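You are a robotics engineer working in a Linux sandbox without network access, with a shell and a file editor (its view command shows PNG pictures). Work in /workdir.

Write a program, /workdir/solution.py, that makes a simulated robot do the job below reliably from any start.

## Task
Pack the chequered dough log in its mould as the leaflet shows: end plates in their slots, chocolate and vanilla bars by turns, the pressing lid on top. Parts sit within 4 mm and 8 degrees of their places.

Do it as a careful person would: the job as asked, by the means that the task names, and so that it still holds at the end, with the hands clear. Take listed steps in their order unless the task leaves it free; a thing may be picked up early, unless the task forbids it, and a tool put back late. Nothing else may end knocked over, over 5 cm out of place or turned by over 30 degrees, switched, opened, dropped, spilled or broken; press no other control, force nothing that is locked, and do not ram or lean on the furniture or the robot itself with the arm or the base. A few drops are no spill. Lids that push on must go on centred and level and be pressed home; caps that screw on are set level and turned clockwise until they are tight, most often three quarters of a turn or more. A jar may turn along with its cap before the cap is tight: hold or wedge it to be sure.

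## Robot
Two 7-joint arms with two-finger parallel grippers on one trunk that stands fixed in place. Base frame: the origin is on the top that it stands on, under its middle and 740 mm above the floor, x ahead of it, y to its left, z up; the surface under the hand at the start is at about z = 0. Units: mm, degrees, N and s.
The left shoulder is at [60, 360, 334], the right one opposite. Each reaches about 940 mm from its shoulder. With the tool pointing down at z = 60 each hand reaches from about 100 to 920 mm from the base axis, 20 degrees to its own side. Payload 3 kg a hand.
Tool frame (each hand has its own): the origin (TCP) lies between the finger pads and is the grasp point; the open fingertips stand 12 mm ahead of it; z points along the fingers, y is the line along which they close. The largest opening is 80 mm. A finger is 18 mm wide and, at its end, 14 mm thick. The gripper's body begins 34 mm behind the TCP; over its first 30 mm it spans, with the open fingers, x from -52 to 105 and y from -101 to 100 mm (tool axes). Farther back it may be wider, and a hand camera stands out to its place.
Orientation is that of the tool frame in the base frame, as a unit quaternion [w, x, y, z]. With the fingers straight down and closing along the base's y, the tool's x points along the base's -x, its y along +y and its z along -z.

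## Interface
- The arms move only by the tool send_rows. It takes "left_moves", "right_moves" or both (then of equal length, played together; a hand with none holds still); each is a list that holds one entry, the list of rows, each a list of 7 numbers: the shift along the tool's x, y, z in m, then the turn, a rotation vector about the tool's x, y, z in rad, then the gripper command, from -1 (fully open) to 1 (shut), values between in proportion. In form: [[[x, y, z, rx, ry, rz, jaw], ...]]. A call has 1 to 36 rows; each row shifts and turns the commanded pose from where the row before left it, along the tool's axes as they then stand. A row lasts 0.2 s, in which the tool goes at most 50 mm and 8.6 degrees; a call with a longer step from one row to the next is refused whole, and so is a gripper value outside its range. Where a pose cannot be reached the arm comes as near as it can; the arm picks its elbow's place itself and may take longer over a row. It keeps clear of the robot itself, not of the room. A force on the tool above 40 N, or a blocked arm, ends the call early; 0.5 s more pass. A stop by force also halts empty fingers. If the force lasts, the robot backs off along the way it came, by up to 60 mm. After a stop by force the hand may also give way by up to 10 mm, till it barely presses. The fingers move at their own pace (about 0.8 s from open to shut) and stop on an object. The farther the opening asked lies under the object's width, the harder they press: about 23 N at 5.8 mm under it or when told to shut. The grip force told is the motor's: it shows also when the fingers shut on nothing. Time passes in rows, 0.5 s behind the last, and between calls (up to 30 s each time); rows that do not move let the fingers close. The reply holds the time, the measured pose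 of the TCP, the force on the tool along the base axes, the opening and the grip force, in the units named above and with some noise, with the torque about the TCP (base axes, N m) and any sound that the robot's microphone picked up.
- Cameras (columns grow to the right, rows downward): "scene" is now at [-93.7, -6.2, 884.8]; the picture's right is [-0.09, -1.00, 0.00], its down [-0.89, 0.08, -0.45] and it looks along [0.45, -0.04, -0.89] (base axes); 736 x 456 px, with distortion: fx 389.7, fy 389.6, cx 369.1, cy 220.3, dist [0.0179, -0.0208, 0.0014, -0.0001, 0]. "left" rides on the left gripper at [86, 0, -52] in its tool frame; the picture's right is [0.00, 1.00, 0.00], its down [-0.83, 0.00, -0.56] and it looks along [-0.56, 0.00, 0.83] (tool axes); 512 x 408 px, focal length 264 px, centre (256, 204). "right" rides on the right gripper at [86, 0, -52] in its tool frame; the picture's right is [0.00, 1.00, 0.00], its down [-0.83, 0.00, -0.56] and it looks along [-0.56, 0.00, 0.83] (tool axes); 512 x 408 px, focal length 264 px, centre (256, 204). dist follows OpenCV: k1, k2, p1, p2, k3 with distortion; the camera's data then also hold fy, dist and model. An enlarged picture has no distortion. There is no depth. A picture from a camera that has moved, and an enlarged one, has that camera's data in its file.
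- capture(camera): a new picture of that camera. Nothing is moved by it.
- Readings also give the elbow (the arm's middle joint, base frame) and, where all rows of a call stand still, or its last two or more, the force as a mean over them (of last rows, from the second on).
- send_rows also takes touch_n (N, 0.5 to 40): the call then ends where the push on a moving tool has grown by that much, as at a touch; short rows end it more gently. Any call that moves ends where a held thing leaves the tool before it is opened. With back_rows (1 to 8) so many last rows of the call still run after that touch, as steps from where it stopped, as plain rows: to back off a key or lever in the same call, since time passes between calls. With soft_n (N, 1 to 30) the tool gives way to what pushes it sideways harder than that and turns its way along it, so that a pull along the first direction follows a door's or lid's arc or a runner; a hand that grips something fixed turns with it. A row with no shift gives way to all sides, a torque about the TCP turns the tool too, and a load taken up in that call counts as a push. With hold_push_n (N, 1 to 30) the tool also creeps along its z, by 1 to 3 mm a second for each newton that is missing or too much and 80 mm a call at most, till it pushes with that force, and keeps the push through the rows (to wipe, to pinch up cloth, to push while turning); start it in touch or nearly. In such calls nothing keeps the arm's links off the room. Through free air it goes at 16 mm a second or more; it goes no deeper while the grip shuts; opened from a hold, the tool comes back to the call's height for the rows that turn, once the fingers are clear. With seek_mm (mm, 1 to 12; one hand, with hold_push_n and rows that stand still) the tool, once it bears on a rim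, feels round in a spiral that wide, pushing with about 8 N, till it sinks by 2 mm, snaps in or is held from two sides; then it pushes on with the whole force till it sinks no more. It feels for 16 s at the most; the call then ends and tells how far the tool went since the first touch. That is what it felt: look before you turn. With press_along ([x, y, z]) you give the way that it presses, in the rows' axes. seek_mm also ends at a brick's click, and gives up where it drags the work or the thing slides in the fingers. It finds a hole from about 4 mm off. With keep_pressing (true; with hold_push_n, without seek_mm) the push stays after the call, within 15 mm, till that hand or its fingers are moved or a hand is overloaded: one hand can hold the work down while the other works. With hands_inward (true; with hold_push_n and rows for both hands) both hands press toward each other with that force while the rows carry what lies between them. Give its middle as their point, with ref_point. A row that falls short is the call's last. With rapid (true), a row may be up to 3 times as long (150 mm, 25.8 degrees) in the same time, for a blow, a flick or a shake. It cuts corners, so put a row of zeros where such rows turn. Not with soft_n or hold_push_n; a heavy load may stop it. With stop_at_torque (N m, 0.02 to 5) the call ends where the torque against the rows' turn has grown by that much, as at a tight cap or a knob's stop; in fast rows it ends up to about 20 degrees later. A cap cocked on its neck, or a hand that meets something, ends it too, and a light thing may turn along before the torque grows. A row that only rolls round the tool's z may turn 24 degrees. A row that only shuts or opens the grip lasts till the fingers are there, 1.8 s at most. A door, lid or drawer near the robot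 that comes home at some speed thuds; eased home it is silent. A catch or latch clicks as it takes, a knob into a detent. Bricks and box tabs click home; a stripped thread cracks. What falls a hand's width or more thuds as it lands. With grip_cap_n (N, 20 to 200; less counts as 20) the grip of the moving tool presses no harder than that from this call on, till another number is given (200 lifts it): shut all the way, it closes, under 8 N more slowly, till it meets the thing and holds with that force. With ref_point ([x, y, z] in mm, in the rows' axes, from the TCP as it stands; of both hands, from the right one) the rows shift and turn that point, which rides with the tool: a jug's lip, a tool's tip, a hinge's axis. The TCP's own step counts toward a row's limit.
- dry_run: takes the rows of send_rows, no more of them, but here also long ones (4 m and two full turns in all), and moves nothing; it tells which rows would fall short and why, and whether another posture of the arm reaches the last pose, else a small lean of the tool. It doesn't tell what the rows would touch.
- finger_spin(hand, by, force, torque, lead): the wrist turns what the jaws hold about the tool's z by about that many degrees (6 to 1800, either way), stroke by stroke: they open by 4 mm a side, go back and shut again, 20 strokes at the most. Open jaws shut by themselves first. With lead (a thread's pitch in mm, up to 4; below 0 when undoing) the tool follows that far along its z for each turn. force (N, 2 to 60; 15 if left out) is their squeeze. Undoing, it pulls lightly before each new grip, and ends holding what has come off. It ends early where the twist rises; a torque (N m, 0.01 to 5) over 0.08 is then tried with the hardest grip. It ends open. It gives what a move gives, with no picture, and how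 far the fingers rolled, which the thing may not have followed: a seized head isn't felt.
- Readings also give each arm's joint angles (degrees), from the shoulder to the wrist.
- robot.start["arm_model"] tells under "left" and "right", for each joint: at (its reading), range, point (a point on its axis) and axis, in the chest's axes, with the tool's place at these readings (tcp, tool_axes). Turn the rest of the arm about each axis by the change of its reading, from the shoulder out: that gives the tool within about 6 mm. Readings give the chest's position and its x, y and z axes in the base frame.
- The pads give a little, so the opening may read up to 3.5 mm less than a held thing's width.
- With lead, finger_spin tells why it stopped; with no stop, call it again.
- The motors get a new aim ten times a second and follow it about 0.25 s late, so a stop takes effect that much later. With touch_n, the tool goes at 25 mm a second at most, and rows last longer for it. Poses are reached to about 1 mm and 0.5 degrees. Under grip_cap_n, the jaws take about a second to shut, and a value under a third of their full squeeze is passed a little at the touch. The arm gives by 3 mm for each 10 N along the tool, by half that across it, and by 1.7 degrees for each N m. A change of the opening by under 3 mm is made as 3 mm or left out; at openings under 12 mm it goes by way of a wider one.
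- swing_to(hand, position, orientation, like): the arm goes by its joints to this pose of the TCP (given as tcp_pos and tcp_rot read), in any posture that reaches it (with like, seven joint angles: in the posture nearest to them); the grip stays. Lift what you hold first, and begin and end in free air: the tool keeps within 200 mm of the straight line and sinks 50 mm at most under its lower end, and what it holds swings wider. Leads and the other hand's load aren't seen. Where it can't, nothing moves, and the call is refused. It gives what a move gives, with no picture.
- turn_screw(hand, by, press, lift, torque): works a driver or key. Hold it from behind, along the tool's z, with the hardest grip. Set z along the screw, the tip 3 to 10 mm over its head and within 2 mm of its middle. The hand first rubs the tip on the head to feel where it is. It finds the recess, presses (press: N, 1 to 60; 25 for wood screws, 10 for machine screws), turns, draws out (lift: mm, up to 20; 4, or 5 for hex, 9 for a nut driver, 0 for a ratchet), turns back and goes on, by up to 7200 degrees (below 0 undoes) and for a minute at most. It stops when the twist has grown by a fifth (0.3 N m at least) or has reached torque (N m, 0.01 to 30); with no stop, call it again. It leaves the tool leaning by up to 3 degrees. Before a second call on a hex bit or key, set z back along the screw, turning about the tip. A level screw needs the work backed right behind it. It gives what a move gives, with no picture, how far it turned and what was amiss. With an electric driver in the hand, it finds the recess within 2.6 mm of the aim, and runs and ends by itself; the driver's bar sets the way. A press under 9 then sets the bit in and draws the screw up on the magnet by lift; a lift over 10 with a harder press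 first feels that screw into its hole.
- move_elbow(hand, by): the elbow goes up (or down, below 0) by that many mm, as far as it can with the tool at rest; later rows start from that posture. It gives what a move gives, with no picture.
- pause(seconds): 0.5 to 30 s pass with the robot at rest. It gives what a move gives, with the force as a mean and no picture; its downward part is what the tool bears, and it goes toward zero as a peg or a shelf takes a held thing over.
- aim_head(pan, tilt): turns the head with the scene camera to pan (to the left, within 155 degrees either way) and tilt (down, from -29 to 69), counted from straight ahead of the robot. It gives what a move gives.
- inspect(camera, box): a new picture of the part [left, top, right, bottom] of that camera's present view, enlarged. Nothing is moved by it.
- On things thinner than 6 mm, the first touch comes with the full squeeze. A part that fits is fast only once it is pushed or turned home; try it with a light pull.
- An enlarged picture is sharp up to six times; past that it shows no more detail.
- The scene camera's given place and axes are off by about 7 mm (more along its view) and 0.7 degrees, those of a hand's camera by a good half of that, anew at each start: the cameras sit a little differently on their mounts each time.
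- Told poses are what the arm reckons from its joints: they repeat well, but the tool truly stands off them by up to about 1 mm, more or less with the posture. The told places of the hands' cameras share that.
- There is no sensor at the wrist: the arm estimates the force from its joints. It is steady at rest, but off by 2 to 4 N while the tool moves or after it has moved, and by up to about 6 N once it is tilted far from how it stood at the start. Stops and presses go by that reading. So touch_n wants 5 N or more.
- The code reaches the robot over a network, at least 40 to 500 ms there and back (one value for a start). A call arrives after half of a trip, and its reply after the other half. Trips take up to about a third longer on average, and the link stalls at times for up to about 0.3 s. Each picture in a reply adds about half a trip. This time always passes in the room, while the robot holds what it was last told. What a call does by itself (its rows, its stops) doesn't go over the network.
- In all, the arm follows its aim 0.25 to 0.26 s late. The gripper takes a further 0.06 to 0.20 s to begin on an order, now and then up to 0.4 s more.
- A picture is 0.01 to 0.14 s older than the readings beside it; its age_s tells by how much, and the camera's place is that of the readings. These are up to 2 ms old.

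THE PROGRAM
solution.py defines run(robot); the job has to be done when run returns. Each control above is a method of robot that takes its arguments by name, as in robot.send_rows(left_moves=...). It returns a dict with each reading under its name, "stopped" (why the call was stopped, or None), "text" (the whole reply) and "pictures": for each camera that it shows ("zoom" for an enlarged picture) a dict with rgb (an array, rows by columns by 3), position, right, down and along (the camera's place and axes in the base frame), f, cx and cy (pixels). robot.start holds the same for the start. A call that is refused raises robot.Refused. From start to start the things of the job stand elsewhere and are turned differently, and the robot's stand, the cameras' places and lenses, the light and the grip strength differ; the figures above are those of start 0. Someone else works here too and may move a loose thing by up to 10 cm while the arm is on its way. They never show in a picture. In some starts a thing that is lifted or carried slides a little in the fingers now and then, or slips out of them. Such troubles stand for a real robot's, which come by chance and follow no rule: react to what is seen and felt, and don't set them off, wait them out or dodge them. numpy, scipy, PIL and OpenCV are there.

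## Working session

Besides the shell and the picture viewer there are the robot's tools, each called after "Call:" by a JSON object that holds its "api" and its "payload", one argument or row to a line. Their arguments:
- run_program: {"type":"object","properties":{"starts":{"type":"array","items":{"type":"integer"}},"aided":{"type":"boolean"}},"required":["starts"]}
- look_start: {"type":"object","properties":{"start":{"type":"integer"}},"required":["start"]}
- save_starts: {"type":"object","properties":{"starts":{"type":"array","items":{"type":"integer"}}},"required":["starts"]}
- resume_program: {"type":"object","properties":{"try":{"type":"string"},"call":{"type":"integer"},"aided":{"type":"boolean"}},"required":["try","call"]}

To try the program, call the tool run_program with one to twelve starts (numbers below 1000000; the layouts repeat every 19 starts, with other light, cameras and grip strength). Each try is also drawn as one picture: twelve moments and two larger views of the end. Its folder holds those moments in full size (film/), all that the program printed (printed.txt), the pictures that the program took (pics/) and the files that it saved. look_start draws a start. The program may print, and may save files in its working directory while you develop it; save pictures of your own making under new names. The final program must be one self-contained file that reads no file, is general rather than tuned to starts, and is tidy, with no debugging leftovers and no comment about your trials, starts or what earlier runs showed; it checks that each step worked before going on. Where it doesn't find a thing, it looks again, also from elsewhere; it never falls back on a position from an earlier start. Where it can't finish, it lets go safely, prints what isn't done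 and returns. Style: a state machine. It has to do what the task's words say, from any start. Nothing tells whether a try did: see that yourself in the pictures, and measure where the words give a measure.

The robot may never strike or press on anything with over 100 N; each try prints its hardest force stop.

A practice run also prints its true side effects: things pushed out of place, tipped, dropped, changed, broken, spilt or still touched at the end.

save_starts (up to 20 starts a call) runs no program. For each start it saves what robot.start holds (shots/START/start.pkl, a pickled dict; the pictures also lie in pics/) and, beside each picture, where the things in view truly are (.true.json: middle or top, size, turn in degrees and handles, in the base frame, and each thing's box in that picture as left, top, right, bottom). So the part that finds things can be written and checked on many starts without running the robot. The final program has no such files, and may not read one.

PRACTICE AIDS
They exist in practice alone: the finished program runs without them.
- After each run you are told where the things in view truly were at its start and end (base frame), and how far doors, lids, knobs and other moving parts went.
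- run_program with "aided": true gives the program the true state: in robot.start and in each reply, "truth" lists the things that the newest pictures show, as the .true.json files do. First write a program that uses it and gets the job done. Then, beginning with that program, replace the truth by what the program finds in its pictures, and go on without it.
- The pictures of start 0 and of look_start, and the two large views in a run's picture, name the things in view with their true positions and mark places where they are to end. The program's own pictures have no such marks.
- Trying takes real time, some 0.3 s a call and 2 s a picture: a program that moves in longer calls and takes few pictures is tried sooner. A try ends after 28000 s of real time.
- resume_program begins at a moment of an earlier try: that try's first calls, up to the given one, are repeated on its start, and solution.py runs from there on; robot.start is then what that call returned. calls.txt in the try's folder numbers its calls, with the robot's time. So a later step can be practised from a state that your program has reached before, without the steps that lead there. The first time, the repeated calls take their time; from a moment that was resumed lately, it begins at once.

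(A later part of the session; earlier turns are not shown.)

```bash
cd /workdir; cat src/e_arm.py src/f_plan.py | head -c 29500
```

```text
# ---------------------------------------------------------------- the arms

class Arm:
    """One arm with its gripper and camera."""

    PARK = np.array([0.0, -45, 0, 115, 0, 110, 0])
    CAMERA_PLACE = 86.4, 0, -52.2
    HAND_ENDS = np.array([[0, 104, -40], [0, -104, -40], [0, 104, -95], [0, -104, -95], [105, 0, -60], [0, 0, 0]], float)
    RADII = np.array([60.0] * 4 + [10.0] * 6)     # of the two wrist joints, the forearm, the elbow and the hand's ends

    def __init__(self, robot, name):
        self.robot, self.name, self.opening = robot, name, 80.0
        self.joints = Kinematics(robot.start['arm_model'][name], np.array(robot.start['chest position']))
        self.shoulder = self.joints.point[1]
        parked = Boxes.spanning(((-65, 65), (-130, 130), (-65, 65)), ((-250, 300), (-110, 110), (230, 700)))
        self.other_arm = parked.at(frame(self.shoulder * (1, -1, 1)))
        self.camera, self.bias = Camera(robot, name), np.zeros(3)
        self.read(robot.start)
        self.mount = frame(self.CAMERA_PLACE, (inverse(self.pose) @ Camera.pose_in(robot.start['pictures'][name]))[:3, :3])

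    def read(self, reply, asked=None):
        """Takes in a reply. Rows go on from the commanded pose: the one asked for, if the tool has got there."""
        w, x, y, z = reply[f'{self.name}_tcp_rot']
        self.pose = frame(reply[f'{self.name}_tcp_pos'] + self.bias, Rotation.from_quat([x, y, z, w]).as_matrix())
        self.q, self.width = np.array(reply[f'{self.name}_joint angles']), reply[f'{self.name}_grip_width']
        self.holds = self.width > 1.5 and reply[f'{self.name}_grasp_force'] > 0.3
        reached = asked is not None and not reply['stopped'] and max(apart(asked, self.pose)) < 2
        self.commanded = between(asked, self.pose, 0.3) if reached else self.pose
        return reply['stopped']

    @property
    def hand(self):
        return Thing(hand_shape(round(self.width)), self.pose)

    def look(self, points, tiles=1):
        """A view from the hand; from then on the tool's place is reckoned as that view's camera tells it."""
        view = self.camera.look(self.pose @ self.mount, points, tiles)
        shift = (view.told @ inverse(self.mount) - self.pose)[:3, 3]
        self.bias, self.pose, self.commanded = self.bias + shift, frame(shift) @ self.pose, frame(shift) @ self.commanded
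        return view

    def rows(self, poses):
        steps = [inverse(A) @ B for A, B in zip([self.commanded] + poses, poses)]
        return [[*(S[:3, 3] / 1000).tolist(), *np.radians(turn_vector(S[:3, :3])).tolist(), 1 - self.opening / 40] for S in steps]

    def try_move(self, *way, step=25.0, **options):
        """Moves the tool straight from pose to pose; gives why it was stopped, if it was."""
        poses, stopped = glide([self.commanded, *way], step), None
        while poses and not stopped:
            part, poses = poses[:36], poses[36:]
            stopped = self.read(self.robot.send_rows(**{f'{self.name}_moves': [self.rows(part)]}, **options), part[-1])
        return stopped

    def move(self, *way, step=25.0):
        stopped = self.try_move(*way, step=step)
        if stopped or max(apart(self.pose, way[-1])) > 4:
            raise Setback(stopped or f'the {self.name} arm fell short')

    def ease(self, pose):
        """Moves the tool gently to a pose; a touch just before it counts as being there."""
        stopped = self.try_move(pose, touch_n=7)
        if max(apart(self.pose, pose)) > 2.5 or (stopped and 'force' not in stopped):
            raise Setback(stopped or f'the {self.name} arm fell short')

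    def can_follow(self, way):
        """Whether the robot finds that the tool can go along a way from where it is."""
        rows = self.rows(glide([self.commanded, *way], 150, 45))
        verdict = self.robot.dry_run(**{f'{self.name}_moves': [rows[:36]]})
        return not verdict.get(f'{self.name} hand would fall short')

    def set_jaws(self, opening):
        self.opening = opening
        return self.try_move(self.commanded)

    def ready_jaws(self, opening):
        """Opens the empty jaws from fully shut: they move in whole mm from there, so that a soft grip comes out exact."""
        self.set_jaws(0.0)
        self.set_jaws(opening)

    def room(self, chain, tall):
        """For each chain, how many mm the arm keeps from the robot's own body and from tall things."""
        points, _, tcp, tool = chain
        limbs = np.stack([points[:, 6], points[:, 5], (points[:, 5] + points[:, 3]) / 2, points[:, 3]], 1)
        balls = np.concatenate([limbs, tcp[:, None] + apply(tool[:, None], self.HAND_ENDS)], 1)
        room = self.other_arm.distance(balls)
        room[:, 1:4] = np.minimum(room[:, 1:4], tall.distance(limbs[:, 1:]))
        columns = [(self.shoulder * (1, side, height), radius) for side in SIGNS for height, radius in ((1, 85), (0.35, 110))]
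        for top, radius in columns + [((0, 0, 900), 35)]:
            room = np.minimum(room, np.linalg.norm(np.maximum(balls - top, (-1e4, -1e4, 0)), axis=-1) - radius)
        return (room - self.RADII).min(1)

    def follow(self, q, way, tall):
        """Takes postures along a way of the tool; gives the margin that each keeps, in degrees, and its last posture."""
        q, margin = q.copy(), np.full(len(q), 30.0)
        for pose in glide(way + way[-1:], 35, 11):
            live = margin > 0
            if not live.any():
                break
            chain = self.joints.forward(q[live])
            step = self.joints.step(chain, pose)
            q[live] += step
            margin[live] = np.min([margin[live], self.joints.slack(q[live]), self.room(chain, tall) / 2, 35 - np.abs(step).max(1)], 0)
        return margin, q

    def through(self, way_in, way_on, tall):
        """The postures in which the tool can come along one way and go on by another: the first, their margins, the last."""
        q = self.joints.postures(way_in[-1], 6)
        margin, first = self.follow(q, way_in[::-1], tall)
        onward, last = self.follow(q[margin > 3], way_in[-1:] + way_on, tall)
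        return first[margin > 3], np.minimum(margin[margin > 3], onward), last

    def swing(self, goal, obstacles):
        """Takes the empty hand to a posture through free air, if need be by way of folded postures."""
        def path(route, step):
            legs = zip([self.q] + route, route)
            return [q for a, b in legs for q in np.linspace(a, b, int(np.ceil(np.abs(b - a).max() / step)) + 1)[1:]]

        def toll(route):
            q = np.array(path(route, 4))
            gap = min(hand_shape(80).bulk.at(*self.joints.poses(q)).gap(obstacles), self.room(self.joints.forward(q), obstacles).min() + 30)
            return len(q) + 20 * max(0, 50 - gap)

        for attempt in range(3):
            if np.abs(goal - self.q).max() < 3:
                return
            here, there = (np.array([q[0], *self.PARK[1:6], q[6]]) for q in (self.q, goal))
            route = sorted([[goal], [here, goal], [there, goal], [here, there, goal]], key=toll)[attempt]
            with contextlib.suppress(self.robot.Refused):
                for q in path(route, 50 / (1 + attempt)):
                    self.swing_to(q)
                return
        raise Setback(f'the {self.name} arm finds no way')

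    def swing_to(self, q):
        pose = self.joints.poses(q)[0]
        x, y, z, w = Rotation.from_matrix(pose[:3, :3]).as_quat().tolist()
        stopped = self.read(self.robot.swing_to(hand=self.name, position=pose[:3, 3].tolist(), orientation=[w, x, y, z], like=q.tolist()))
        if stopped:
            raise Setback(stopped)


# ---------------------------------------------------------------- planning

class Hold:
    """A way to hold a kind of part by its two faces.

    height: of the TCP over its middle; thickness: between the fingers; shut: the opening that holds it;
    pitches: by which the tool may lean; offset: of the TCP toward the side that it leans to.
    """

    yaw = 0

    def __init__(self, height, thickness, shut, pitches, offset=0.0):
        self.height, self.thickness, self.shut, self.pitches, self.offset = height, thickness, shut, pitches, offset
        self.loose = thickness + 10

    def reach(self, pitch):
        return self.offset

    def grip(self, twin, pitch):
        """The tool's pose in the part's frame."""
        upright = TWINS[twin] @ flat(0, 0, self.height + abs(pitch) / 20, self.yaw) @ DOWNWARD
        return upright @ frame((-np.sign(pitch) * self.reach(pitch), 0, 0), turn(Y, pitch))


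class EdgeHold(Hold):
    """A way to hold a plate across its width; with no offset, the fingertips reach just to the middle of its thickness."""

    yaw = 90

    def reach(self, pitch):
        return self.offset + np.abs(turn(Y, pitch)[0]) @ (10.5, 0, 12)


BAR_HOLD = Hold(13.5, 18, 17.45, (0, -10, 10, -20, 20, -30, 30))     # any tighter would dent the dough
HOLDS = {CHOCOLATE: [BAR_HOLD], VANILLA: [BAR_HOLD], LID: [Hold(9, 18, 0, (0, -15, 15))],
         PLATE: [Hold(33, 5, 0, (0, -10, 10)), Hold(31, 5, 0, (-30, 30, -45, 45, -60, 60, -75, 75), 18), EdgeHold(32, 65, 0, (-30, 30, -45, 45), -5)]}
PINCHES = [EdgeHold(height, 65, 0, (-90, 90, -75, 75, -105, 105, -60, 60), -0.6) for height in (-4, 12, 28)]     # for a plate on its face
CARRY, CHECK = PLATE_TOP + 20, 200.0     # how high a carried part's underside goes, and the TCP for a look into the mould
NEAR, FAR = 45.0, 190.0                  # how far behind its grasp the hand looks at a part
LONGEST_DROP = 14.0
AWKWARD = 45.0                           # the cost of a plan from which a nudge first may pay


def backed(tool, by, aside=0.0):
    return tool @ frame((0, aside, -by))


def overlook(spot, tool):
    """The upright pose with the tool's yaw from which its camera looks down on a spot."""
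    return flat(*spot[:2, 3], CHECK, angle_about(Z, Y, tool[:3, 1])) @ DOWNWARD @ frame((-30, 0, 0))


def lean_of(tool):
    """By how much a tool points otherwise than straight down."""
    return np.degrees(np.arccos(np.clip(-tool[2, 2], -1, 1)))


def posture_costs(q, margin):
    """What postures cost for being twisted and for the small margin that they keep on a way."""
    return np.where(margin > 3, 2 * np.maximum(15 - margin, 0) + np.abs(q[:, [0, 2, 4]]).sum(1) / 40, np.inf)


class Plan:
    """How an arm takes a part to a seat.

    grip: the tool's pose in the part's frame; play: how much wider than the part the jaws come, and aside: how far off centre;
    sense: which way round the tool turns on the way; posture: the arm's at the first pose; cost: how awkward it all is.
    """

    def __init__(self, arm, part, hold, grip, play, aside):
        self.arm, self.part, self.hold, self.grip, self.aside = arm, part, hold, grip, aside
        self.opening = hold.thickness + play
        self.seat = self.sense = self.posture = self.cost = self.manner = None

    @property
    def grasp(self):
        return backed(self.part.pose @ self.grip, 0, self.aside)

    @property
    def load(self):
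        """The bulk of the hand with the part in it."""
        return hand_shape(self.hold.thickness).bulk + self.part.shape.bulk.at(inverse(self.grip))

    def level(self, tool, height):
        """The tool's pose at the level where its load's underside is at a height."""
        return raised(tool, height - self.load.at(tool).corners[:, 2].min())

    def way_in(self):
        return [backed(self.grasp, FAR, 40), backed(self.grasp, NEAR), self.grasp]

    def way_up(self):
        free = raised(self.grasp, 20)
        return [free, self.level(free, max(CARRY, self.part.bulk.corners[:, 2].min() + 30))]

    def way_over(self, start):
        """From a pose at carrying height to the same height over the seat."""
        end, middle = self.level(self.seat @ self.grip, CARRY), 150 * self.sense
        yaw = (angle_about(Z, start[:3, 1], end[:3, 1]) - middle + 180) % 360 - 180 + middle
        rest = turn_vector(start[:3, :3].T @ turn(Z, -yaw) @ end[:3, :3])
        way = [frame(start[:3, 3] + s * (end - start)[:3, 3], turn(Z, s * yaw) @ start[:3, :3] @ turn_by(s * rest))
               for s in (0.25, 0.5, 0.75)]
        return [max(pose, self.level(pose, CARRY), key=lambda T: T[2, 3]) for pose in way] + [end]

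    def pick_gap(self, obstacles):
        """How clear the open hand stays of other things on its way in and up."""
        return hand_shape(self.opening).bulk.at(*glide(self.way_in() + self.way_up(), 25)).gap(obstacles, 8)

    def drop(self, obstacles):
        """How far over the seat the part has to be let go for the hand to be clear."""
        hand = (hand_shape(self.hold.thickness).bulk + hand_shape(self.hold.loose).bulk).at(self.seat @ self.grip)
        drop = 1.0
        while drop <= LONGEST_DROP and (lack := 1.4 - hand.at(frame((0, 0, drop))).gap(obstacles, 5)) > 0.05:
            drop += max(lack, 0.5)
        return drop

    def way_on(self, start, drop):
        """From carrying height to the seat and up again."""
        way, release = self.way_over(start), raised(self.seat @ self.grip, drop)
        return way + [release, way[-1], overlook(self.seat, release)]

    def way_ahead(self, obstacles):
        """All that follows the first look at the part."""
        way_up = self.way_up()
        return self.way_in()[1:] + way_up + self.way_on(way_up[-1], self.drop(obstacles))

    def route(self, seat, obstacles):
        """Chooses the seat's twin, sense and posture; gives what they cost in drop and joint margins, infinite if none will do."""
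        way_up, tall, best = self.way_up(), obstacles.tall(), (np.inf, None, None, None)
        first, margin, q = self.arm.through(self.way_in(), way_up, tall)
        seats = [twin for twin in seat @ TWINS if lean_of(twin @ self.grip) < 95]
        for self.seat, self.sense in itertools.product(seats, SIGNS) if (margin > 3).any() else ():
            drop = self.drop(obstacles)
            way = way_up[-1:] + self.way_on(way_up[-1], drop)
            if drop > LONGEST_DROP or self.load.at(*glide(way[:5], 40, 15)).gap(obstacles, 8) < 8:
                continue
            least = np.minimum(margin, self.arm.follow(q, way, tall)[0])
            costs = posture_costs(first, least) + drop / 2 + apart(way[0], way[1])[1] / 15
            best = min(best, (costs.min(), self.seat, self.sense, first[costs.argmin()]), key=lambda option: option[0])
        cost, self.seat, self.sense, self.posture = best
        return cost


def clearest_pick(arm, part, hold, grip, obstacles):
    """Of the ways to come at a part for this grip, the plainest that keeps the hand clear; and its cost."""
    best = np.inf, None
    for play, aside, toll in (10, 0, 0), (5, 0, 6), (14, -4, 8), (14, 4, 8):
        if toll < best[0]:
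            plan = Plan(arm, part, hold, grip, play, aside)
            gap = plan.pick_gap(obstacles)
            if gap > 1.5:
                best = min(best, (toll + 3 * (8 - gap), plan), key=lambda option: option[0])
    return best


def manner_of(part, *details):
    """A name for a way of getting at a part where it lies, to count how often that was tried."""
    return *np.round(part.pose[:2, 3] / 40), *details


def best_plan(bench, arms, parts, seat, holds=None):
    """The cheapest plan that takes one of the parts to a seat, or None; what was tried before costs more."""
    def options():
        for arm, part, twin in itertools.product(arms, parts, range(len(TWINS))):
            stretch = abs(np.linalg.norm((part.pose[:3, 3] - arm.shoulder)[:2]) - 430)
            for hold in holds or HOLDS[part.shape]:
                for pitch in hold.pitches:
                    grip, manner = hold.grip(twin, pitch), manner_of(part, arm, hold, twin, pitch)
                    if (lean := lean_of(part.pose @ grip)) < 70:
                        yield max(min(map(lean_of, seat @ TWINS @ grip)), lean - 20) / 2 + stretch / 40 + 15 * bench.tried[manner], manner, arm, part, hold, grip

    best, least = None, np.inf
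    for toll, manner, arm, part, hold, grip in sorted(options(), key=lambda option: option[0]):
        if toll + 12 > least:
            break
        obstacles = bench.bulk(part)
        cost, plan = clearest_pick(arm, part, hold, grip, obstacles)
        if toll + cost + 12 < least:
            plan.cost = toll + cost + plan.route(seat, obstacles)
            if plan.cost < least:
                best, least, plan.manner = plan, plan.cost, manner
    return best


class Push:
    """How an arm shoves a part along one of its own axes, with the fingers shut.

    heading, length: of the shove; yaw, lean: of the tool against it; rise: of the fingertips over the middle of the part's side.
    """

    opening = shut = 0.0

    def __init__(self, part, heading, length, yaw, lean, rise):
        self.part, self.heading, self.length, self.yaw, self.lean, self.rise = part, heading, length, yaw, lean, rise
        self.arm = self.posture = self.cost = self.manner = None

    def track(self):
        """The part's poses on its way, as seen from above."""
        return [self.part.pose, frame(self.length * levelled(self.part.pose)[:3, :3] @ self.heading) @ self.part.pose]

    def stroke(self, obstacles=None):
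        """The tool's poses from the start of the shove to its end, and backed off from there."""
        body, hand, way = self.part.bulk, hand_shape(0).bulk, levelled(self.part.pose)[:3, :3] @ self.heading
        side = carry(body.poses[0], -self.heading * body.halves[0])
        start = flat(*(side - 22 * way), angle_about(Z, X, way)) @ frame(R=turn_by(self.lean) @ turn(Z, self.yaw)) @ backed(DOWNWARD, 12)
        start = raised(start, side[2] + self.rise - hand.at(start).corners[:, 2].min())
        travel = self.length + hand.at(start).gap(body)
        return [frame(way * by) @ start for by in (0, travel, travel - 6)]

    def way_in(self):
        start = self.stroke()[0]
        return [backed(start, FAR), raised(start, 70), start]

    def way_ahead(self, obstacles):
        stroke = self.stroke(obstacles)
        return [self.way_in()[1], *stroke, at_height(stroke[-1], CHECK)]

    def pick_gap(self, obstacles):
        """How clear the hand stays of other things, and of the part while it comes down."""
        hand, way_in = hand_shape(self.opening).bulk, self.way_in()
        way = way_in[:1] + self.way_ahead(obstacles)
        return min(hand.at(*glide(way, 15)).gap(obstacles, 8), hand.at(*glide(way_in, 15)).gap(self.part.bulk, 8))


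class Drag(Push):
    """How an arm draws a bar out of a tight corner by one end, while the other end trails.

    swing: by which the bar first turns about its trailing end; length: by which it then goes along itself, toward heading.
    """

    opening, shut = BAR_HOLD.loose, BAR_HOLD.shut

    def __init__(self, part, heading, length, swing, yaw=0, lean=0):
        super().__init__(part, heading, length, yaw, lean, 35.0)
        self.swing, self.grip = swing, frame(46 * heading) @ BAR_HOLD.grip(yaw // 180, lean)

    def track(self):
        heel = frame(carry(self.part.pose, -BAR_LENGTH / 2 * self.heading))
        poses = [heel @ flat(0, 0, 0, yaw) @ inverse(heel) @ self.part.pose for yaw in np.linspace(0, self.swing, 4)]
        return poses + [frame(self.length * levelled(poses[-1])[:3, :3] @ self.heading) @ poses[-1]]

    def stroke(self, obstacles):
        """The tool's poses from the grasp to the release, and backed off from there."""
        *poses, end = self.track()
        release = raised(come_to_rest(self.part.shape, at_height(end, 25), obstacles) @ self.grip, 3)
        return [self.way_in()[-1], *[raised(T, self.rise) for T in (*poses @ self.grip, release)], release, backed(release, 25)]

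    def way_in(self):
        near = backed(self.part.pose @ self.grip, NEAR)
        return [raised(near, 120), near, self.part.pose @ self.grip]


def best_manner(bench, arms, part, manners):
    """Of the ways to give a part one nudge, each with its toll, the cheapest that an arm can follow; or None."""
    best, least, obstacles = None, np.inf, bench.bulk(part)
    for toll, nudge in manners:
        if toll + 6 < least and (gap := nudge.pick_gap(obstacles)) > 2.5:
            for arm in arms:
                manner = manner_of(part, arm, nudge.yaw, str(nudge.lean))
                first, margin, _ = arm.through(nudge.way_in(), nudge.way_ahead(obstacles)[2:], obstacles.tall())
                costs = posture_costs(first, margin) + toll + 2 * max(5 - gap, 0) + 15 * bench.tried[manner]
                if costs.min(initial=np.inf) < least:
                    best, least = nudge, costs.min()
                    nudge.arm, nudge.posture, nudge.cost, nudge.manner = arm, first[costs.argmin()], least, manner
    return best


def pushes(part, heading, length):
    half = part.shape.bulk.halves[0, 2]
    leans = [0 * X] + [sign * by * axis for by in (12, 25) for axis in (X, Y) for sign in SIGNS]
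    for lean, rise, yaw in itertools.product(leans, (5 - half, half - 4.5), (0, -90, 90)):
        yield np.abs(lean).max() / 2 + (rise + half) / 3, Push(part, heading, length, yaw, lean, rise)


def drags(part, heading, length, swing):
    for lean, yaw in itertools.product(BAR_HOLD.pitches, (0, 180)):
        yield abs(lean) / 4, Drag(part, heading, length, swing, yaw, lean)


def slide(part, track, obstacles, lift):
    """Where a part comes to lie after a track; None if something that it cannot climb by lift is in its way."""
    pose = part.pose
    for ahead in glide(track, 10):
        pose = frame((*(ahead - pose)[:2, 3], 0)) @ frame(pose[:3, 3], turn(Z, yaw_of(ahead) - yaw_of(pose)) @ pose[:3, :3])
        if part.shape.bulk.at(raised(pose, lift)).gap(obstacles) < 0:
            return None
        pose = come_to_rest(part.shape, raised(pose, lift - 3), obstacles)
    return pose


def nudges(bench, arms, part):
    """For each push and drag that a part has room for: how cramped it would then lie, where, and the ways to go about it."""
    obstacles, hold = bench.bulk(part), HOLDS[part.shape][0]
    kinds = [(pushes, 3, choice) for choice in itertools.product((X, -X, Y, -Y), (40, 70, 100)) if part.shape is not PLATE]
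    kinds += [(drags, 13, choice) for choice in itertools.product((X, -X), (0, 50, 100), (0, -30, 30, -55, 55)) if hold is BAR_HOLD]
    for manners, lift, choice in kinds:
        end = slide(part, next(manners(part, *choice))[1].track(), obstacles, lift)
        if end is not None and max(apart(end, part.pose)) > 20:
            gap = max(hand_shape(hold.loose).bulk.at(end @ hold.grip(twin, 0)).gap(obstacles, 8) for twin in (0, 1))
            near = min(np.linalg.norm((end[:3, 3] - arm.shoulder)[:2]) for arm in arms)
            cramped = 3 * (8 - gap) + max(280 - near, 0) / 3 + apart(end, bench.mould.pose)[0] / 30
            yield cramped + tilt_of(end) / 2 + sum(apart(end, part.pose)) / 15, end, part, manners(part, *choice)


def best_nudge(bench, arms, parts, seat, least=np.inf):
    """The nudge after which one of the parts is easiest to take to a seat, or else lies most in the open; or None."""
    best, weighed = None, 0
    for cramped, end, part, manners in sorted((option for part in parts for option in nudges(bench, arms, part)), key=lambda o: o[0]):
        nudge = best_manner(bench, arms, part, manners) if weighed < 5 else None
        if nudge:
            start, part.pose = part.pose, end
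            plan = best_plan(bench, arms, [part], seat)
            part.pose, weighed = start, weighed + 1
            cost = (nudge.cost + cramped) / 3 + (plan.cost if plan else 200)
            if cost < least:
                best, least = nudge, cost
    return best


def lane_push(bench, arms, part, place):
    """The shove that takes a bar which lies in the right layer over to its place, or None."""
    off = carry(inverse(part.pose), bench.aim(place)[:3, 3])
    if part.shape in (PLATE, LID) or abs(off[2]) > 4 or abs(off[1]) < 2.5:
        return None
    return best_manner(bench, arms, part, pushes(part, np.sign(off[1]) * Y, abs(off[1]) - 0.5))
```

```bash
cd /workdir; cat src/e_arm.py src/f_plan.py | tail -c +29501
```

```text
(no output)
```

```bash
cd /workdir; cat src/g_job.py
```

```text
# ---------------------------------------------------------------- the job

class Job:
    """The state machine: each state is a method that does one step, checks it and gives the next state."""

    MOST_SETBACKS, MOST_ATTEMPTS = 30, 16     # in all, and for one place

    def __init__(self, robot):
        self.robot, self.bench = robot, Bench()
        self.arms, self.scene = [Arm(robot, 'right'), Arm(robot, 'left')], Camera(robot, 'scene')
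        self.place = self.plan = None
        self.trail = []        # the tool's way since it shut on a part
        self.doubt = False     # whether something may have changed in the mould
        self.unfound = 0       # how many parts a whole search has failed to find

    def run(self):
        state, setbacks = self.get_bearings, 0
        while state:
            try:
                state = state()
            except (Setback, self.robot.Refused) as trouble:
                print(f'setback in {state.__name__}: {trouble}')
                setbacks += 1
                state = None if state == self.finish else self.recover if setbacks < self.MOST_SETBACKS else self.finish
        left = [place.name for place in self.bench.open_places()]
        print('not done: ' + ', '.join(left) if left else 'the log is packed')

    # ---- getting about and looking

    def park(self, but=None):
        for arm in self.arms:
            if arm is not but:
                arm.swing(Arm.PARK, self.bench.bulk())

    def stand(self, arm, *way):
        """Swings an arm to the first pose of a way, in a posture from which it can follow the rest."""
        q, obstacles = arm.joints.postures(way[0]), self.bench.bulk()
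        margin = arm.follow(q, list(way), obstacles.tall())[0]
        if not (margin > 3).any() or hand_shape(80).bulk.at(*glide(way[:1] + way)).gap(obstacles) < 15:
            raise Setback(f'the {arm.name} arm cannot get there')
        self.park(but=arm)
        arm.swing(q[np.argmin(posture_costs(q, margin))], obstacles)

    def scene_view(self, pan=0.0):
        self.park()
        self.robot.aim_head(pan=pan, tilt=62.0)
        pose = Camera.pose_in(self.robot.capture(camera='scene')['pictures']['scene'])
        return self.scene.look(pose, block(*Bench.AREA.T, (0, 100)), tiles=2)

    def lookouts(self):
        """Views of the bench from one standpoint after another, each with what is known to be in its way."""
        yield self.scene_view(), [Thing(UPPER_ARM, frame(arm.shoulder)) for arm in self.arms]
        for (x, y, yaw), arm in itertools.product(((360, 200, 90), (400, 380, -90), (380, 100, 0)), self.arms):
            side = np.sign(arm.shoulder[1])
            with contextlib.suppress(Setback):
                self.stand(arm, flat(x, side * y, 330, side * yaw) @ DOWNWARD)
                yield arm.look(carry(arm.pose, block((-500, 100), (-400, 400), (330, 331))), tiles=2), [arm.hand]

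    def look_round(self, arm, spot, yaw, points):
        """Three views of some points, from a hand that turns over a spot."""
        way, views = [flat(*spot[:2], height, yaw + by) @ DOWNWARD for height, by in ((220, -80), (160, 0), (170, 80))], []
        self.stand(arm, *way)
        for pose in way:
            arm.move(pose, step=35)
            views.append(arm.look(points))
        return views

    def examine(self, shape, spot):
        """Seeks a fallen part about a spot, with whichever hand can turn over it."""
        arms = sorted(self.arms, key=lambda arm: -spot[1] * arm.shoulder[1])
        for shift, yaw, arm in itertools.product((0 * X, 60 * X, -60 * X), (0, 90, -90, 180), arms):
            with contextlib.suppress(Setback):
                views = self.look_round(arm, spot + shift, yaw, block(*around(spot, 90).T, (0, 100)))
                part = seek_tumbled(shape, views, around(spot, 70), self.bench.things())
                self.bench.loose += [part] if part else []
                return

    def calibrate(self, arm):
        """Finds the mould and the correction of an arm's camera from three sides of the mould."""
        mould = self.bench.mould
        views = self.look_round(arm, mould.pose[:3, 3], 0, mould.bulk.corners)
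        if correct_camera(mould, views, (10, 10, 0.001, 0.001, 0.001, 3)) < 0.7:
            raise Setback(f'the {arm.name} camera does not show the mould where it was')

    def see_part(self, view):
        """Fits the part that is to be picked anew; gives by how many mm or degrees it is off from before."""
        part, before = self.plan.part, self.plan.part.pose
        if settle(part, [view], self.bench.things(part) + [self.plan.arm.hand]) < SURE:
            part.pose = before
            self.bench.take(part)
            return np.inf
        return max(apart(before, part.pose))

    def see_held(self, view):
        """Finds how the part sits in the fingers."""
        plan = self.plan
        plan.part.pose = plan.arm.pose @ inverse(plan.grip)
        if settle_held(plan.part, view, plan.arm.hand) < (SURE if plan.arm.holds else 0.8):
            raise Setback(f'the {plan.part.shape.name} has slipped')
        plan.grip = inverse(plan.part.pose) @ plan.arm.pose

    def see_mould(self, views, cover):
        """Fits the mould anew; gives the motion from where it was thought to be."""
        mould = self.bench.mould
        known, others = mould.pose, self.bench.things(mould) + cover
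        mould.pose = flat(*known[:2, 3], 0, yaw_of(known))
        if fit(mould, views, others, (3, 3, 0.7, 0.01, 0.01, 1), (3, 2, 1.2, 0.8)) < SURE:
            found = seek(MOULD, views[0], around(known[:3, 3], 120), cover)
            if not found:
                mould.pose = known
                raise Setback('the mould is not where it was')
            mould.pose = nearest_twin(found[0].pose, known)
        return mould.pose @ inverse(known)

    # ---- the states

    def get_bearings(self):
        """Finds the mould and the leaflet, corrects the cameras on the mould, and takes stock."""
        bench = self.bench
        for view, cover in self.lookouts():
            found = seek(MOULD, view, np.array([[200, -400], [560, 400]]), cover)
            bench.fixtures += seek(LEAFLET, view, np.array([[380, -500], [720, 500]]), found + cover, bench.missing(LEAFLET))
            if found:
                break
        else:
            return self.finish
        bench.mould = Thing(MOULD, nearest_twin(found[0].pose, flat(0, 0, 0, 90)))
        for arm in self.arms:
            self.calibrate(arm)
        if view.camera is self.scene:
            correct_camera(bench.mould, [view], np.full(6, 0.001))
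        for leaflet in bench.all_of(LEAFLET):
            settle(leaflet, [view], [bench.mould])
        bench.take_stock(view, cover)
        return self.search if bench.missing(BOARD) else self.choose

    def search(self):
        """Looks from one place after another till the boards and all parts that are still to be packed are known."""
        bench, searched = self.bench, collections.defaultdict(list)
        for view, cover in self.lookouts():
            bench.take_stock(view, cover)
            for shape in [shape for shape in (PLATE, VANILLA, CHOCOLATE) if bench.missing(shape) > 0]:
                searched[shape].append(bench.patch_of(shape, view, cover, searched[shape]))
                self.examine(shape, searched[shape][-1])
            if not bench.shortfall() and not bench.missing(BOARD):
                break
        self.unfound = bench.shortfall()
        self.doubt = self.unfound > 0 and self.plan is not None
        return self.choose

    def choose(self):
        """Ticks off a part that sits in its place, or plans how to get one there."""
        bench = self.bench
        if not bench.open_places():
            return self.finish
        self.place = place = bench.open_places()[0]
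        self.unfound = min(self.unfound, bench.shortfall())
        if self.doubt or bench.shortfall() > self.unfound:
            return self.revisit if self.doubt else self.search
        strays = [part for part in bench.all_of(place.shape) if bench.in_mould(part)]
        if strays and bench.fits(place, strays[0]):
            bench.loose.remove(strays[0])
            place.sits = inverse(bench.mould.pose) @ strays[0].pose
            return self.choose
        bench.tried[place] += 1
        if bench.tried[place] > self.MOST_ATTEMPTS:
            return self.finish
        parts, seat = strays or bench.all_of(place.shape), bench.aim(place)
        plan = (strays and lane_push(bench, self.arms, strays[0], place)) or best_plan(bench, self.arms, parts, seat)
        if place.shape is PLATE:
            plan = plan or best_plan(bench, self.arms, parts, bench.ledge(place), PINCHES)
        elif not plan or bench.tried[place] % 5 == 0:
            plan = best_nudge(bench, self.arms, parts, seat) or plan
        elif plan.cost > AWKWARD:
            plan = best_nudge(bench, self.arms, parts, seat, plan.cost) or plan
        if not plan:
            return self.search
        self.plan = plan
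        bench.tried[plan.manner] += 1
        return self.approach

    def approach(self):
        """Brings the hand over the part, and looks at that and its neighbours."""
        bench, plan = self.bench, self.plan
        arm, part = plan.arm, plan.part
        self.park(but=arm)
        arm.swing(plan.posture, bench.bulk())
        arm.ready_jaws(plan.opening)
        area = around(part.pose[:3, 3], 130)
        view = arm.look(block(*area.T, (0, 60)))
        off = self.see_part(view)
        bench.take_stock(view, [arm.hand], area)
        self.doubt = bench.in_mould(part) and (isinstance(plan, Push) or part not in bench.loose)
        if off > 20 or part not in bench.loose:
            return self.choose
        self.vet_plan()
        return self.close_in if plan.opening else self.nudge

    def close_in(self):
        """Lines the hand up on the part by sight, from near."""
        plan = self.plan
        for _ in range(3):
            plan.arm.move(plan.way_in()[1], step=30)
            off = self.see_part(plan.arm.look(plan.part.bulk.grown(15).corners))
            if off > 25:
                raise Setback(f'the {plan.part.shape.name} is no longer where it was')
            self.vet_plan()
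            if off < 3:
                break
        return self.nudge if isinstance(plan, Push) else self.grasp

    def vet_plan(self):
        plan, obstacles = self.plan, self.bench.bulk(self.plan.part)
        if plan.pick_gap(obstacles) < 0.5 or not plan.arm.can_follow(plan.way_ahead(obstacles)):
            raise Setback(f'the {plan.arm.name} hand has no room at the {plan.part.shape.name}')

    def nudge(self):
        """Shoves or drags the part to where it is better placed, and looks where it has got to."""
        bench, plan = self.bench, self.plan
        arm, part = plan.arm, plan.part
        near, start, *way, back, _ = plan.way_ahead(bench.bulk(part))
        arm.move(near, between(near, start, 0.5))
        arm.ease(start)
        arm.set_jaws(plan.shut)
        arm.try_move(*way, touch_n=7)
        arm.set_jaws(plan.opening)
        short = frame((*(arm.pose - way[-1])[:2, 3], 0))
        part.pose, part.seen_from = short @ plan.track()[-1], np.inf
        back = arm.commanded @ inverse(way[-1]) @ back
        arm.move(back, at_height(back, CHECK), step=15)
        area = around(part.pose[:3, 3], 130)
        bench.take_stock(arm.look(block(*area.T, (0, 60))), [arm.hand], area)
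        return self.choose

    def grasp(self):
        """Takes the part and lifts it."""
        bench, plan = self.bench, self.plan
        arm, part = plan.arm, plan.part
        arm.move(backed(plan.grasp, 24))
        arm.ease(plan.grasp)
        plan.grip = inverse(part.pose) @ backed(arm.pose, 0, -plan.aside)
        way_up = plan.way_up()
        self.trail = [plan.grasp, *way_up]
        bench.take(part)
        arm.set_jaws(plan.hold.shut)
        arm.move(way_up[0], step=8)
        arm.move(way_up[1], step=20)
        self.see_held(arm.look(part.shape.bulk.grown(15).at(arm.pose @ inverse(plan.grip)).corners))
        return self.bring

    def bring(self):
        """Carries the part to just over the mould, and lines it up there by sight."""
        plan = self.plan
        arm, part = plan.arm, plan.part
        self.trail += plan.way_over(arm.commanded)
        arm.move(*self.trail[3:], step=22)
        height = 6 + (RIM if part.shape is PLATE else PLATE_TOP)
        for _ in range(3):
            arm.move(plan.level(plan.seat @ plan.grip, height), step=12)
            part.pose = arm.pose @ inverse(plan.grip)
            view = arm.look(bulk_of([part, self.bench.mould]).corners)
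            self.see_held(view)
            plan.seat = self.see_mould([view], [part, arm.hand]) @ plan.seat
            if max(apart(arm.pose, at_height(plan.seat @ plan.grip, arm.pose[2, 3]))) < 2.5:
                return self.lower
        raise Setback(f'the {part.shape.name} does not keep still in the fingers')

    def lower(self):
        """Lowers the part to its seat and lets go."""
        bench, plan = self.bench, self.plan
        arm, drop = plan.arm, plan.drop(bench.bulk())
        if drop > LONGEST_DROP:
            raise Setback(f'the {plan.part.shape.name} has slid too far in the fingers')
        release = raised(plan.seat @ plan.grip, drop)
        off_wall = frame(-0.06 * self.place.pose[1, 3] * bench.mould.pose[:3, 1])
        arm.move(at_height(off_wall @ release, arm.commanded[2, 3]))
        arm.ease(raised(off_wall @ release, 13))
        arm.move(raised(release, 12))
        arm.ease(release)
        self.doubt = plan.hold not in PINCHES
        self.let_go(arm)
        bench.loose += [] if self.doubt else [Thing(PLATE, plan.seat, tumbled=True)]
        return self.check if self.doubt else self.choose

    def let_go(self, arm):
        arm.set_jaws(self.plan.hold.loose)
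        self.trail = []
        arm.move(raised(arm.commanded, 25), step=10)
        arm.move(at_height(arm.commanded, max(arm.pose[2, 3], PLATE_TOP + 50)))

    def revisit(self):
        """Brings a hand over the mould for another look into it."""
        mould = self.bench.mould.pose
        self.stand(self.plan.arm, *[overlook(mould @ frame((0, aside, 0)), mould @ TWINS[1]) for aside in (0, 60, -60)])
        return self.check

    def check(self):
        """Looks into the mould from two sides, for the part that is in turn."""
        bench, arm = self.bench, self.plan.arm
        lane, views = self.place.pose[1, 3], []
        for aside in (lane, 60 if lane < 1 else -60):
            arm.try_move(overlook(bench.mould.pose @ frame((0, aside, 0)), arm.commanded))
            views.append(arm.look(bench.mould.bulk.corners))
        self.see_mould(views, [Thing(self.place.shape, bench.aim(self.place))])
        bench.review_mould(views)
        self.doubt = False
        return self.choose

    def recover(self):
        """Puts back what is still held, and gets the hand clear for a new look."""
        if self.plan:
            arm = self.plan.arm
            self.doubt |= np.linalg.norm((arm.pose - self.bench.mould.pose)[:2, 3]) < 130 and bool(self.trail)
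            arm.try_move(backed(arm.pose, 25), at_height(backed(arm.pose, 25), max(arm.pose[2, 3] + 25, CHECK)), step=12)
        if self.trail:
            self.put_back()
        return self.choose if all(arm.camera.corrected for arm in self.arms) else self.get_bearings

    def put_back(self):
        """Goes back the way that the part came and opens there; a little higher if the part may have fallen."""
        plan, (start, *way) = self.plan, self.trail
        arm = plan.arm
        reached = int(np.argmin([np.linalg.norm((pose - arm.pose)[:2, 3]) + apart(pose, arm.pose)[1] for pose in way[1:]]))
        arm.move(*[max(pose, plan.level(pose, CARRY), key=lambda T: T[2, 3]) for pose in way[reached + 1:0:-1]], step=22)
        arm.try_move(raised(start, 25), touch_n=7)
        if arm.holds:
            arm.try_move(raised(start, 1), touch_n=7)
        self.let_go(arm)

    def finish(self):
        if self.trail:
            self.put_back()
        self.park()


def run(robot):
    Job(robot).run()
```

```bash
cd /workdir; cat dev/u0.py dev/u1.py dev/debug.py
```

```text
def surveys():
    for f in sorted(glob.glob('/workdir/runs/029*/survey.pkl')):
        S=pickle.load(open(f,'rb')); n=int(f.split('start')[1].split('/')[0]); V=[]
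        for d in S['views']:
            v=View.__new__(View); v.camera=Cam(); v.camera.fix=d['fix']; v.camera.corrected=True; v.camera.name=d['name']
            v.told,v.f,v.centre,v.size,v.rgb=d['told'],d['f'],d['centre'],d['size'],d['rgb'].astype('f4')+8
            V.append((v,[Thing(UPPER_ARM if k=='upper arm' else hand_shape(80),P) for k,P in d['cover']]))
        yield n,S,V
def fresh(S):
    b=Bench(); b.mould=Thing(MOULD,S['mould']); b.fixtures=[Thing(LEAFLET,P) for P in S['leaflet']]; return b
def miss(t,TT): return min(np.linalg.norm((t.pose-q.pose)[:3,3]) for q in TT if q.shape is t.shape)
exec(open('/workdir/dev/common.py').read()); use('u0')
rows=[]
_s=sighting
def sighting(t,v,o):
    r=_s(t,v,o); sh=support(t,[v],o+(stands_of(t))); c=v.likeness(t.shape,t.pose[None],4)[0]
    shown,whole=(len(v.match(t,cover,1.0)[0]) for cover in (o,[]))
    rows.append((n,k,t.shape.name,sh,c,shown/max(whole,1),t.bulk.gap(bulk_of(o)),apart(v.pose,t.pose)[0],miss(t,TT),r,*t.pose[:3,3])); return r
for j,(n,S,V) in enumerate(surveys()):
    if j%2!=int(sys.argv[1]): continue
    TT=layout(n)
    for k,(v,cover) in enumerate(V[:5]):
        b=fresh(S); b.fixtures+=[t for t in TT if t.shape is BOARD]; b.take_stock(v,cover)
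pickle.dump(rows,open(f'dev/u1_{sys.argv[1]}.pkl','wb'))


# ======== development only
import time, pickle, traceback
np.set_printoptions(precision=1, suppress=True, linewidth=200)
LOG = open('log.txt', 'w'); DBG = {'truth': None, 'n': 0, 'clock': 0, 'fits': []}
def log(*a): print(*a, file=LOG, flush=True)
def six(T): return np.array([*T[:3, 3], *turn_vector(T[:3, :3])])
KIND = {'chocolate dough bar': CHOCOLATE, 'vanilla dough bar': VANILLA, 'end plate': PLATE, 'pressing lid': LID, 'log mould': MOULD, 'dough bar board': BOARD, 'mould parts board': BOARD}
def err(t):
    c = [q for q in DBG['truth'] or [] if KIND.get(q['name']) and KIND[q['name']].name == t.shape.name]
    if not c: return ''
    q = min(c, key=lambda q: np.linalg.norm(np.array(q['centre']) - t.pose[:3, 3]))
    return f"err {t.pose[:3,3] - q['centre'] + (0, 0, 43 * (t.shape is MOULD))} {(yaw_of(t.pose) - q['yaw'] + 90) % 180 - 90:.1f} tilt {tilt_of(t.pose):.1f}/{q['tilt']}"
class Spy:
    def __init__(s, r): s.r = r; s.start = r.start; s.Refused = r.Refused
    def __getattr__(s, name):
        def call(**kw):
            r = getattr(s.r, name)(**kw); DBG['n'] += 1
            DBG['clock'] = r.get('clock', DBG['clock'])
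            if 'truth' in r and r.get('pictures'): DBG['truth'] = r['truth']
            DBG['last'] = r if 'clock' in r else DBG.get('last')
            if r.get('stopped'): log('   STOPPED', name, r['stopped'])
            if name == 'dry_run': log('   dry', r['text'][:200])
            return r
        return call
def wrap(owner, name, after):
    f = getattr(owner, name) if owner else globals()[name]
    def g(*a, **k):
        r = f(*a, **k); after(r, *a, **k); return r
    g.__name__ = name
    setattr(owner, name, g) if owner else globals().__setitem__(name, g)
wrap(Job, 'examine', lambda r, job, shape, spot: log('   examined', shape.name, spot))
def after_move(r, arm, *way, **k):
    L = DBG['last']; e = arm.pose @ inverse(way[-1])
    log(f"   #{DBG['n']} {arm.name[0]} to {way[-1][:3,3]} off {arm.pose[:3,3] - way[-1][:3,3]} {turn_vector(e[:3,:3])} F {L[arm.name + '_wrist_force']} w {arm.width} {L[arm.name + '_grasp_force']}")
wrap(Arm, 'try_move', after_move)
wrap(Arm, 'swing', lambda r, arm, goal, o: np.abs(goal - Arm.PARK).max() > 1 and log(f"   #{DBG['n']} swing {arm.name} {goal.round()} off {np.abs(arm.q - goal).max():.1f}"))
def drawn(view, t, others):
    im = view.__dict__.setdefault('im', np.clip(view.rgb - 8, 0, 255).astype('u1')[:, :, ::-1].copy())
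    P, N, off, c, g = view.match(t, others, 1.0)
    for q, k in zip(view.pixels(carry(inverse(view.pose), P))[0], (c > FAINT) & (np.abs(off) < .3 + .6 * g)):
        cv2.circle(im, (int(q[0] * 16), int(q[1] * 16)), 14, (0, 255, 0) if k else (0, 0, 255), -1, cv2.LINE_AA, shift=4)
    cv2.imwrite(f'v{view.n:03d}.jpg', im)
wrap(View, '__init__', lambda r, v, *a: setattr(v, 'n', DBG['n']))
DEPTH = [0]
def traced(name, views_of, others_of):
    f = globals()[name]
    def g(t, *a, **k):
        DEPTH[0] += 1; first = t.pose
        try: r = f(t, *a, **k)
        finally: DEPTH[0] -= 1
        if not DEPTH[0]:
            v = views_of(a)[0]; drawn(v, t, others_of(a))
            log(f"   v{v.n} {name} {t.shape.name} {r:.2f} at {t.pose[:3,3]} moved {six(inverse(t.pose if first is None else first) @ t.pose)} {err(t)}", 'TUMBLED' * t.tumbled, six(v.camera.fix).round(2) if name == 'correct_camera' else '')
            DBG['fits'].append((v.n, name, t.shape.name, first, t.pose, v.camera.fix, [(o.shape.name, o.pose) for o in others_of(a)]))
        return r
    globals()[name] = g
traced('best_fit', lambda a: a[0], lambda a: a[1]); traced('fit', lambda a: a[0], lambda a: a[1]); traced('settle', lambda a: a[0], lambda a: a[1])
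traced('settle_held', lambda a: [a[0]], lambda a: [a[1]]); traced('correct_camera', lambda a: a[0], lambda a: [])
wrap(Job, 'choose', lambda r, job: r.__name__ == 'approach' and (lambda p: log('   plan', p.arm.name, p.part.pose[:3, 3], f'cost {p.cost:.0f}', *((type(p).__name__, six(p.track()[-1]), p.yaw, p.lean, p.rise) if isinstance(p, Push) else (six(p.grip @ DOWNWARD), p.opening, p.aside))))(job.plan))
def state(name):
    f = getattr(Job, name)
    def g(self):
        log(f"{name} #{DBG['n']} t={DBG['clock']:.0f} cpu={time.process_time():.0f}", self.place and self.place.name)
        try: return f(self)
        except Exception as e: log('  !!', repr(e)); raise
    g.__name__ = name; setattr(Job, name, g)
for n in ('get_bearings', 'search', 'choose', 'approach', 'close_in', 'grasp', 'bring', 'lower', 'check', 'recover', 'finish', 'nudge', 'put_back', 'revisit'):
    if hasattr(Job, n): state(n)
def run(robot):
    job = Job(Spy(robot))
    try: job.run()
    except Exception: log(traceback.format_exc()); print(traceback.format_exc()[-600:])
    pickle.dump(DBG['fits'], open('fits.pkl', 'wb'))
```

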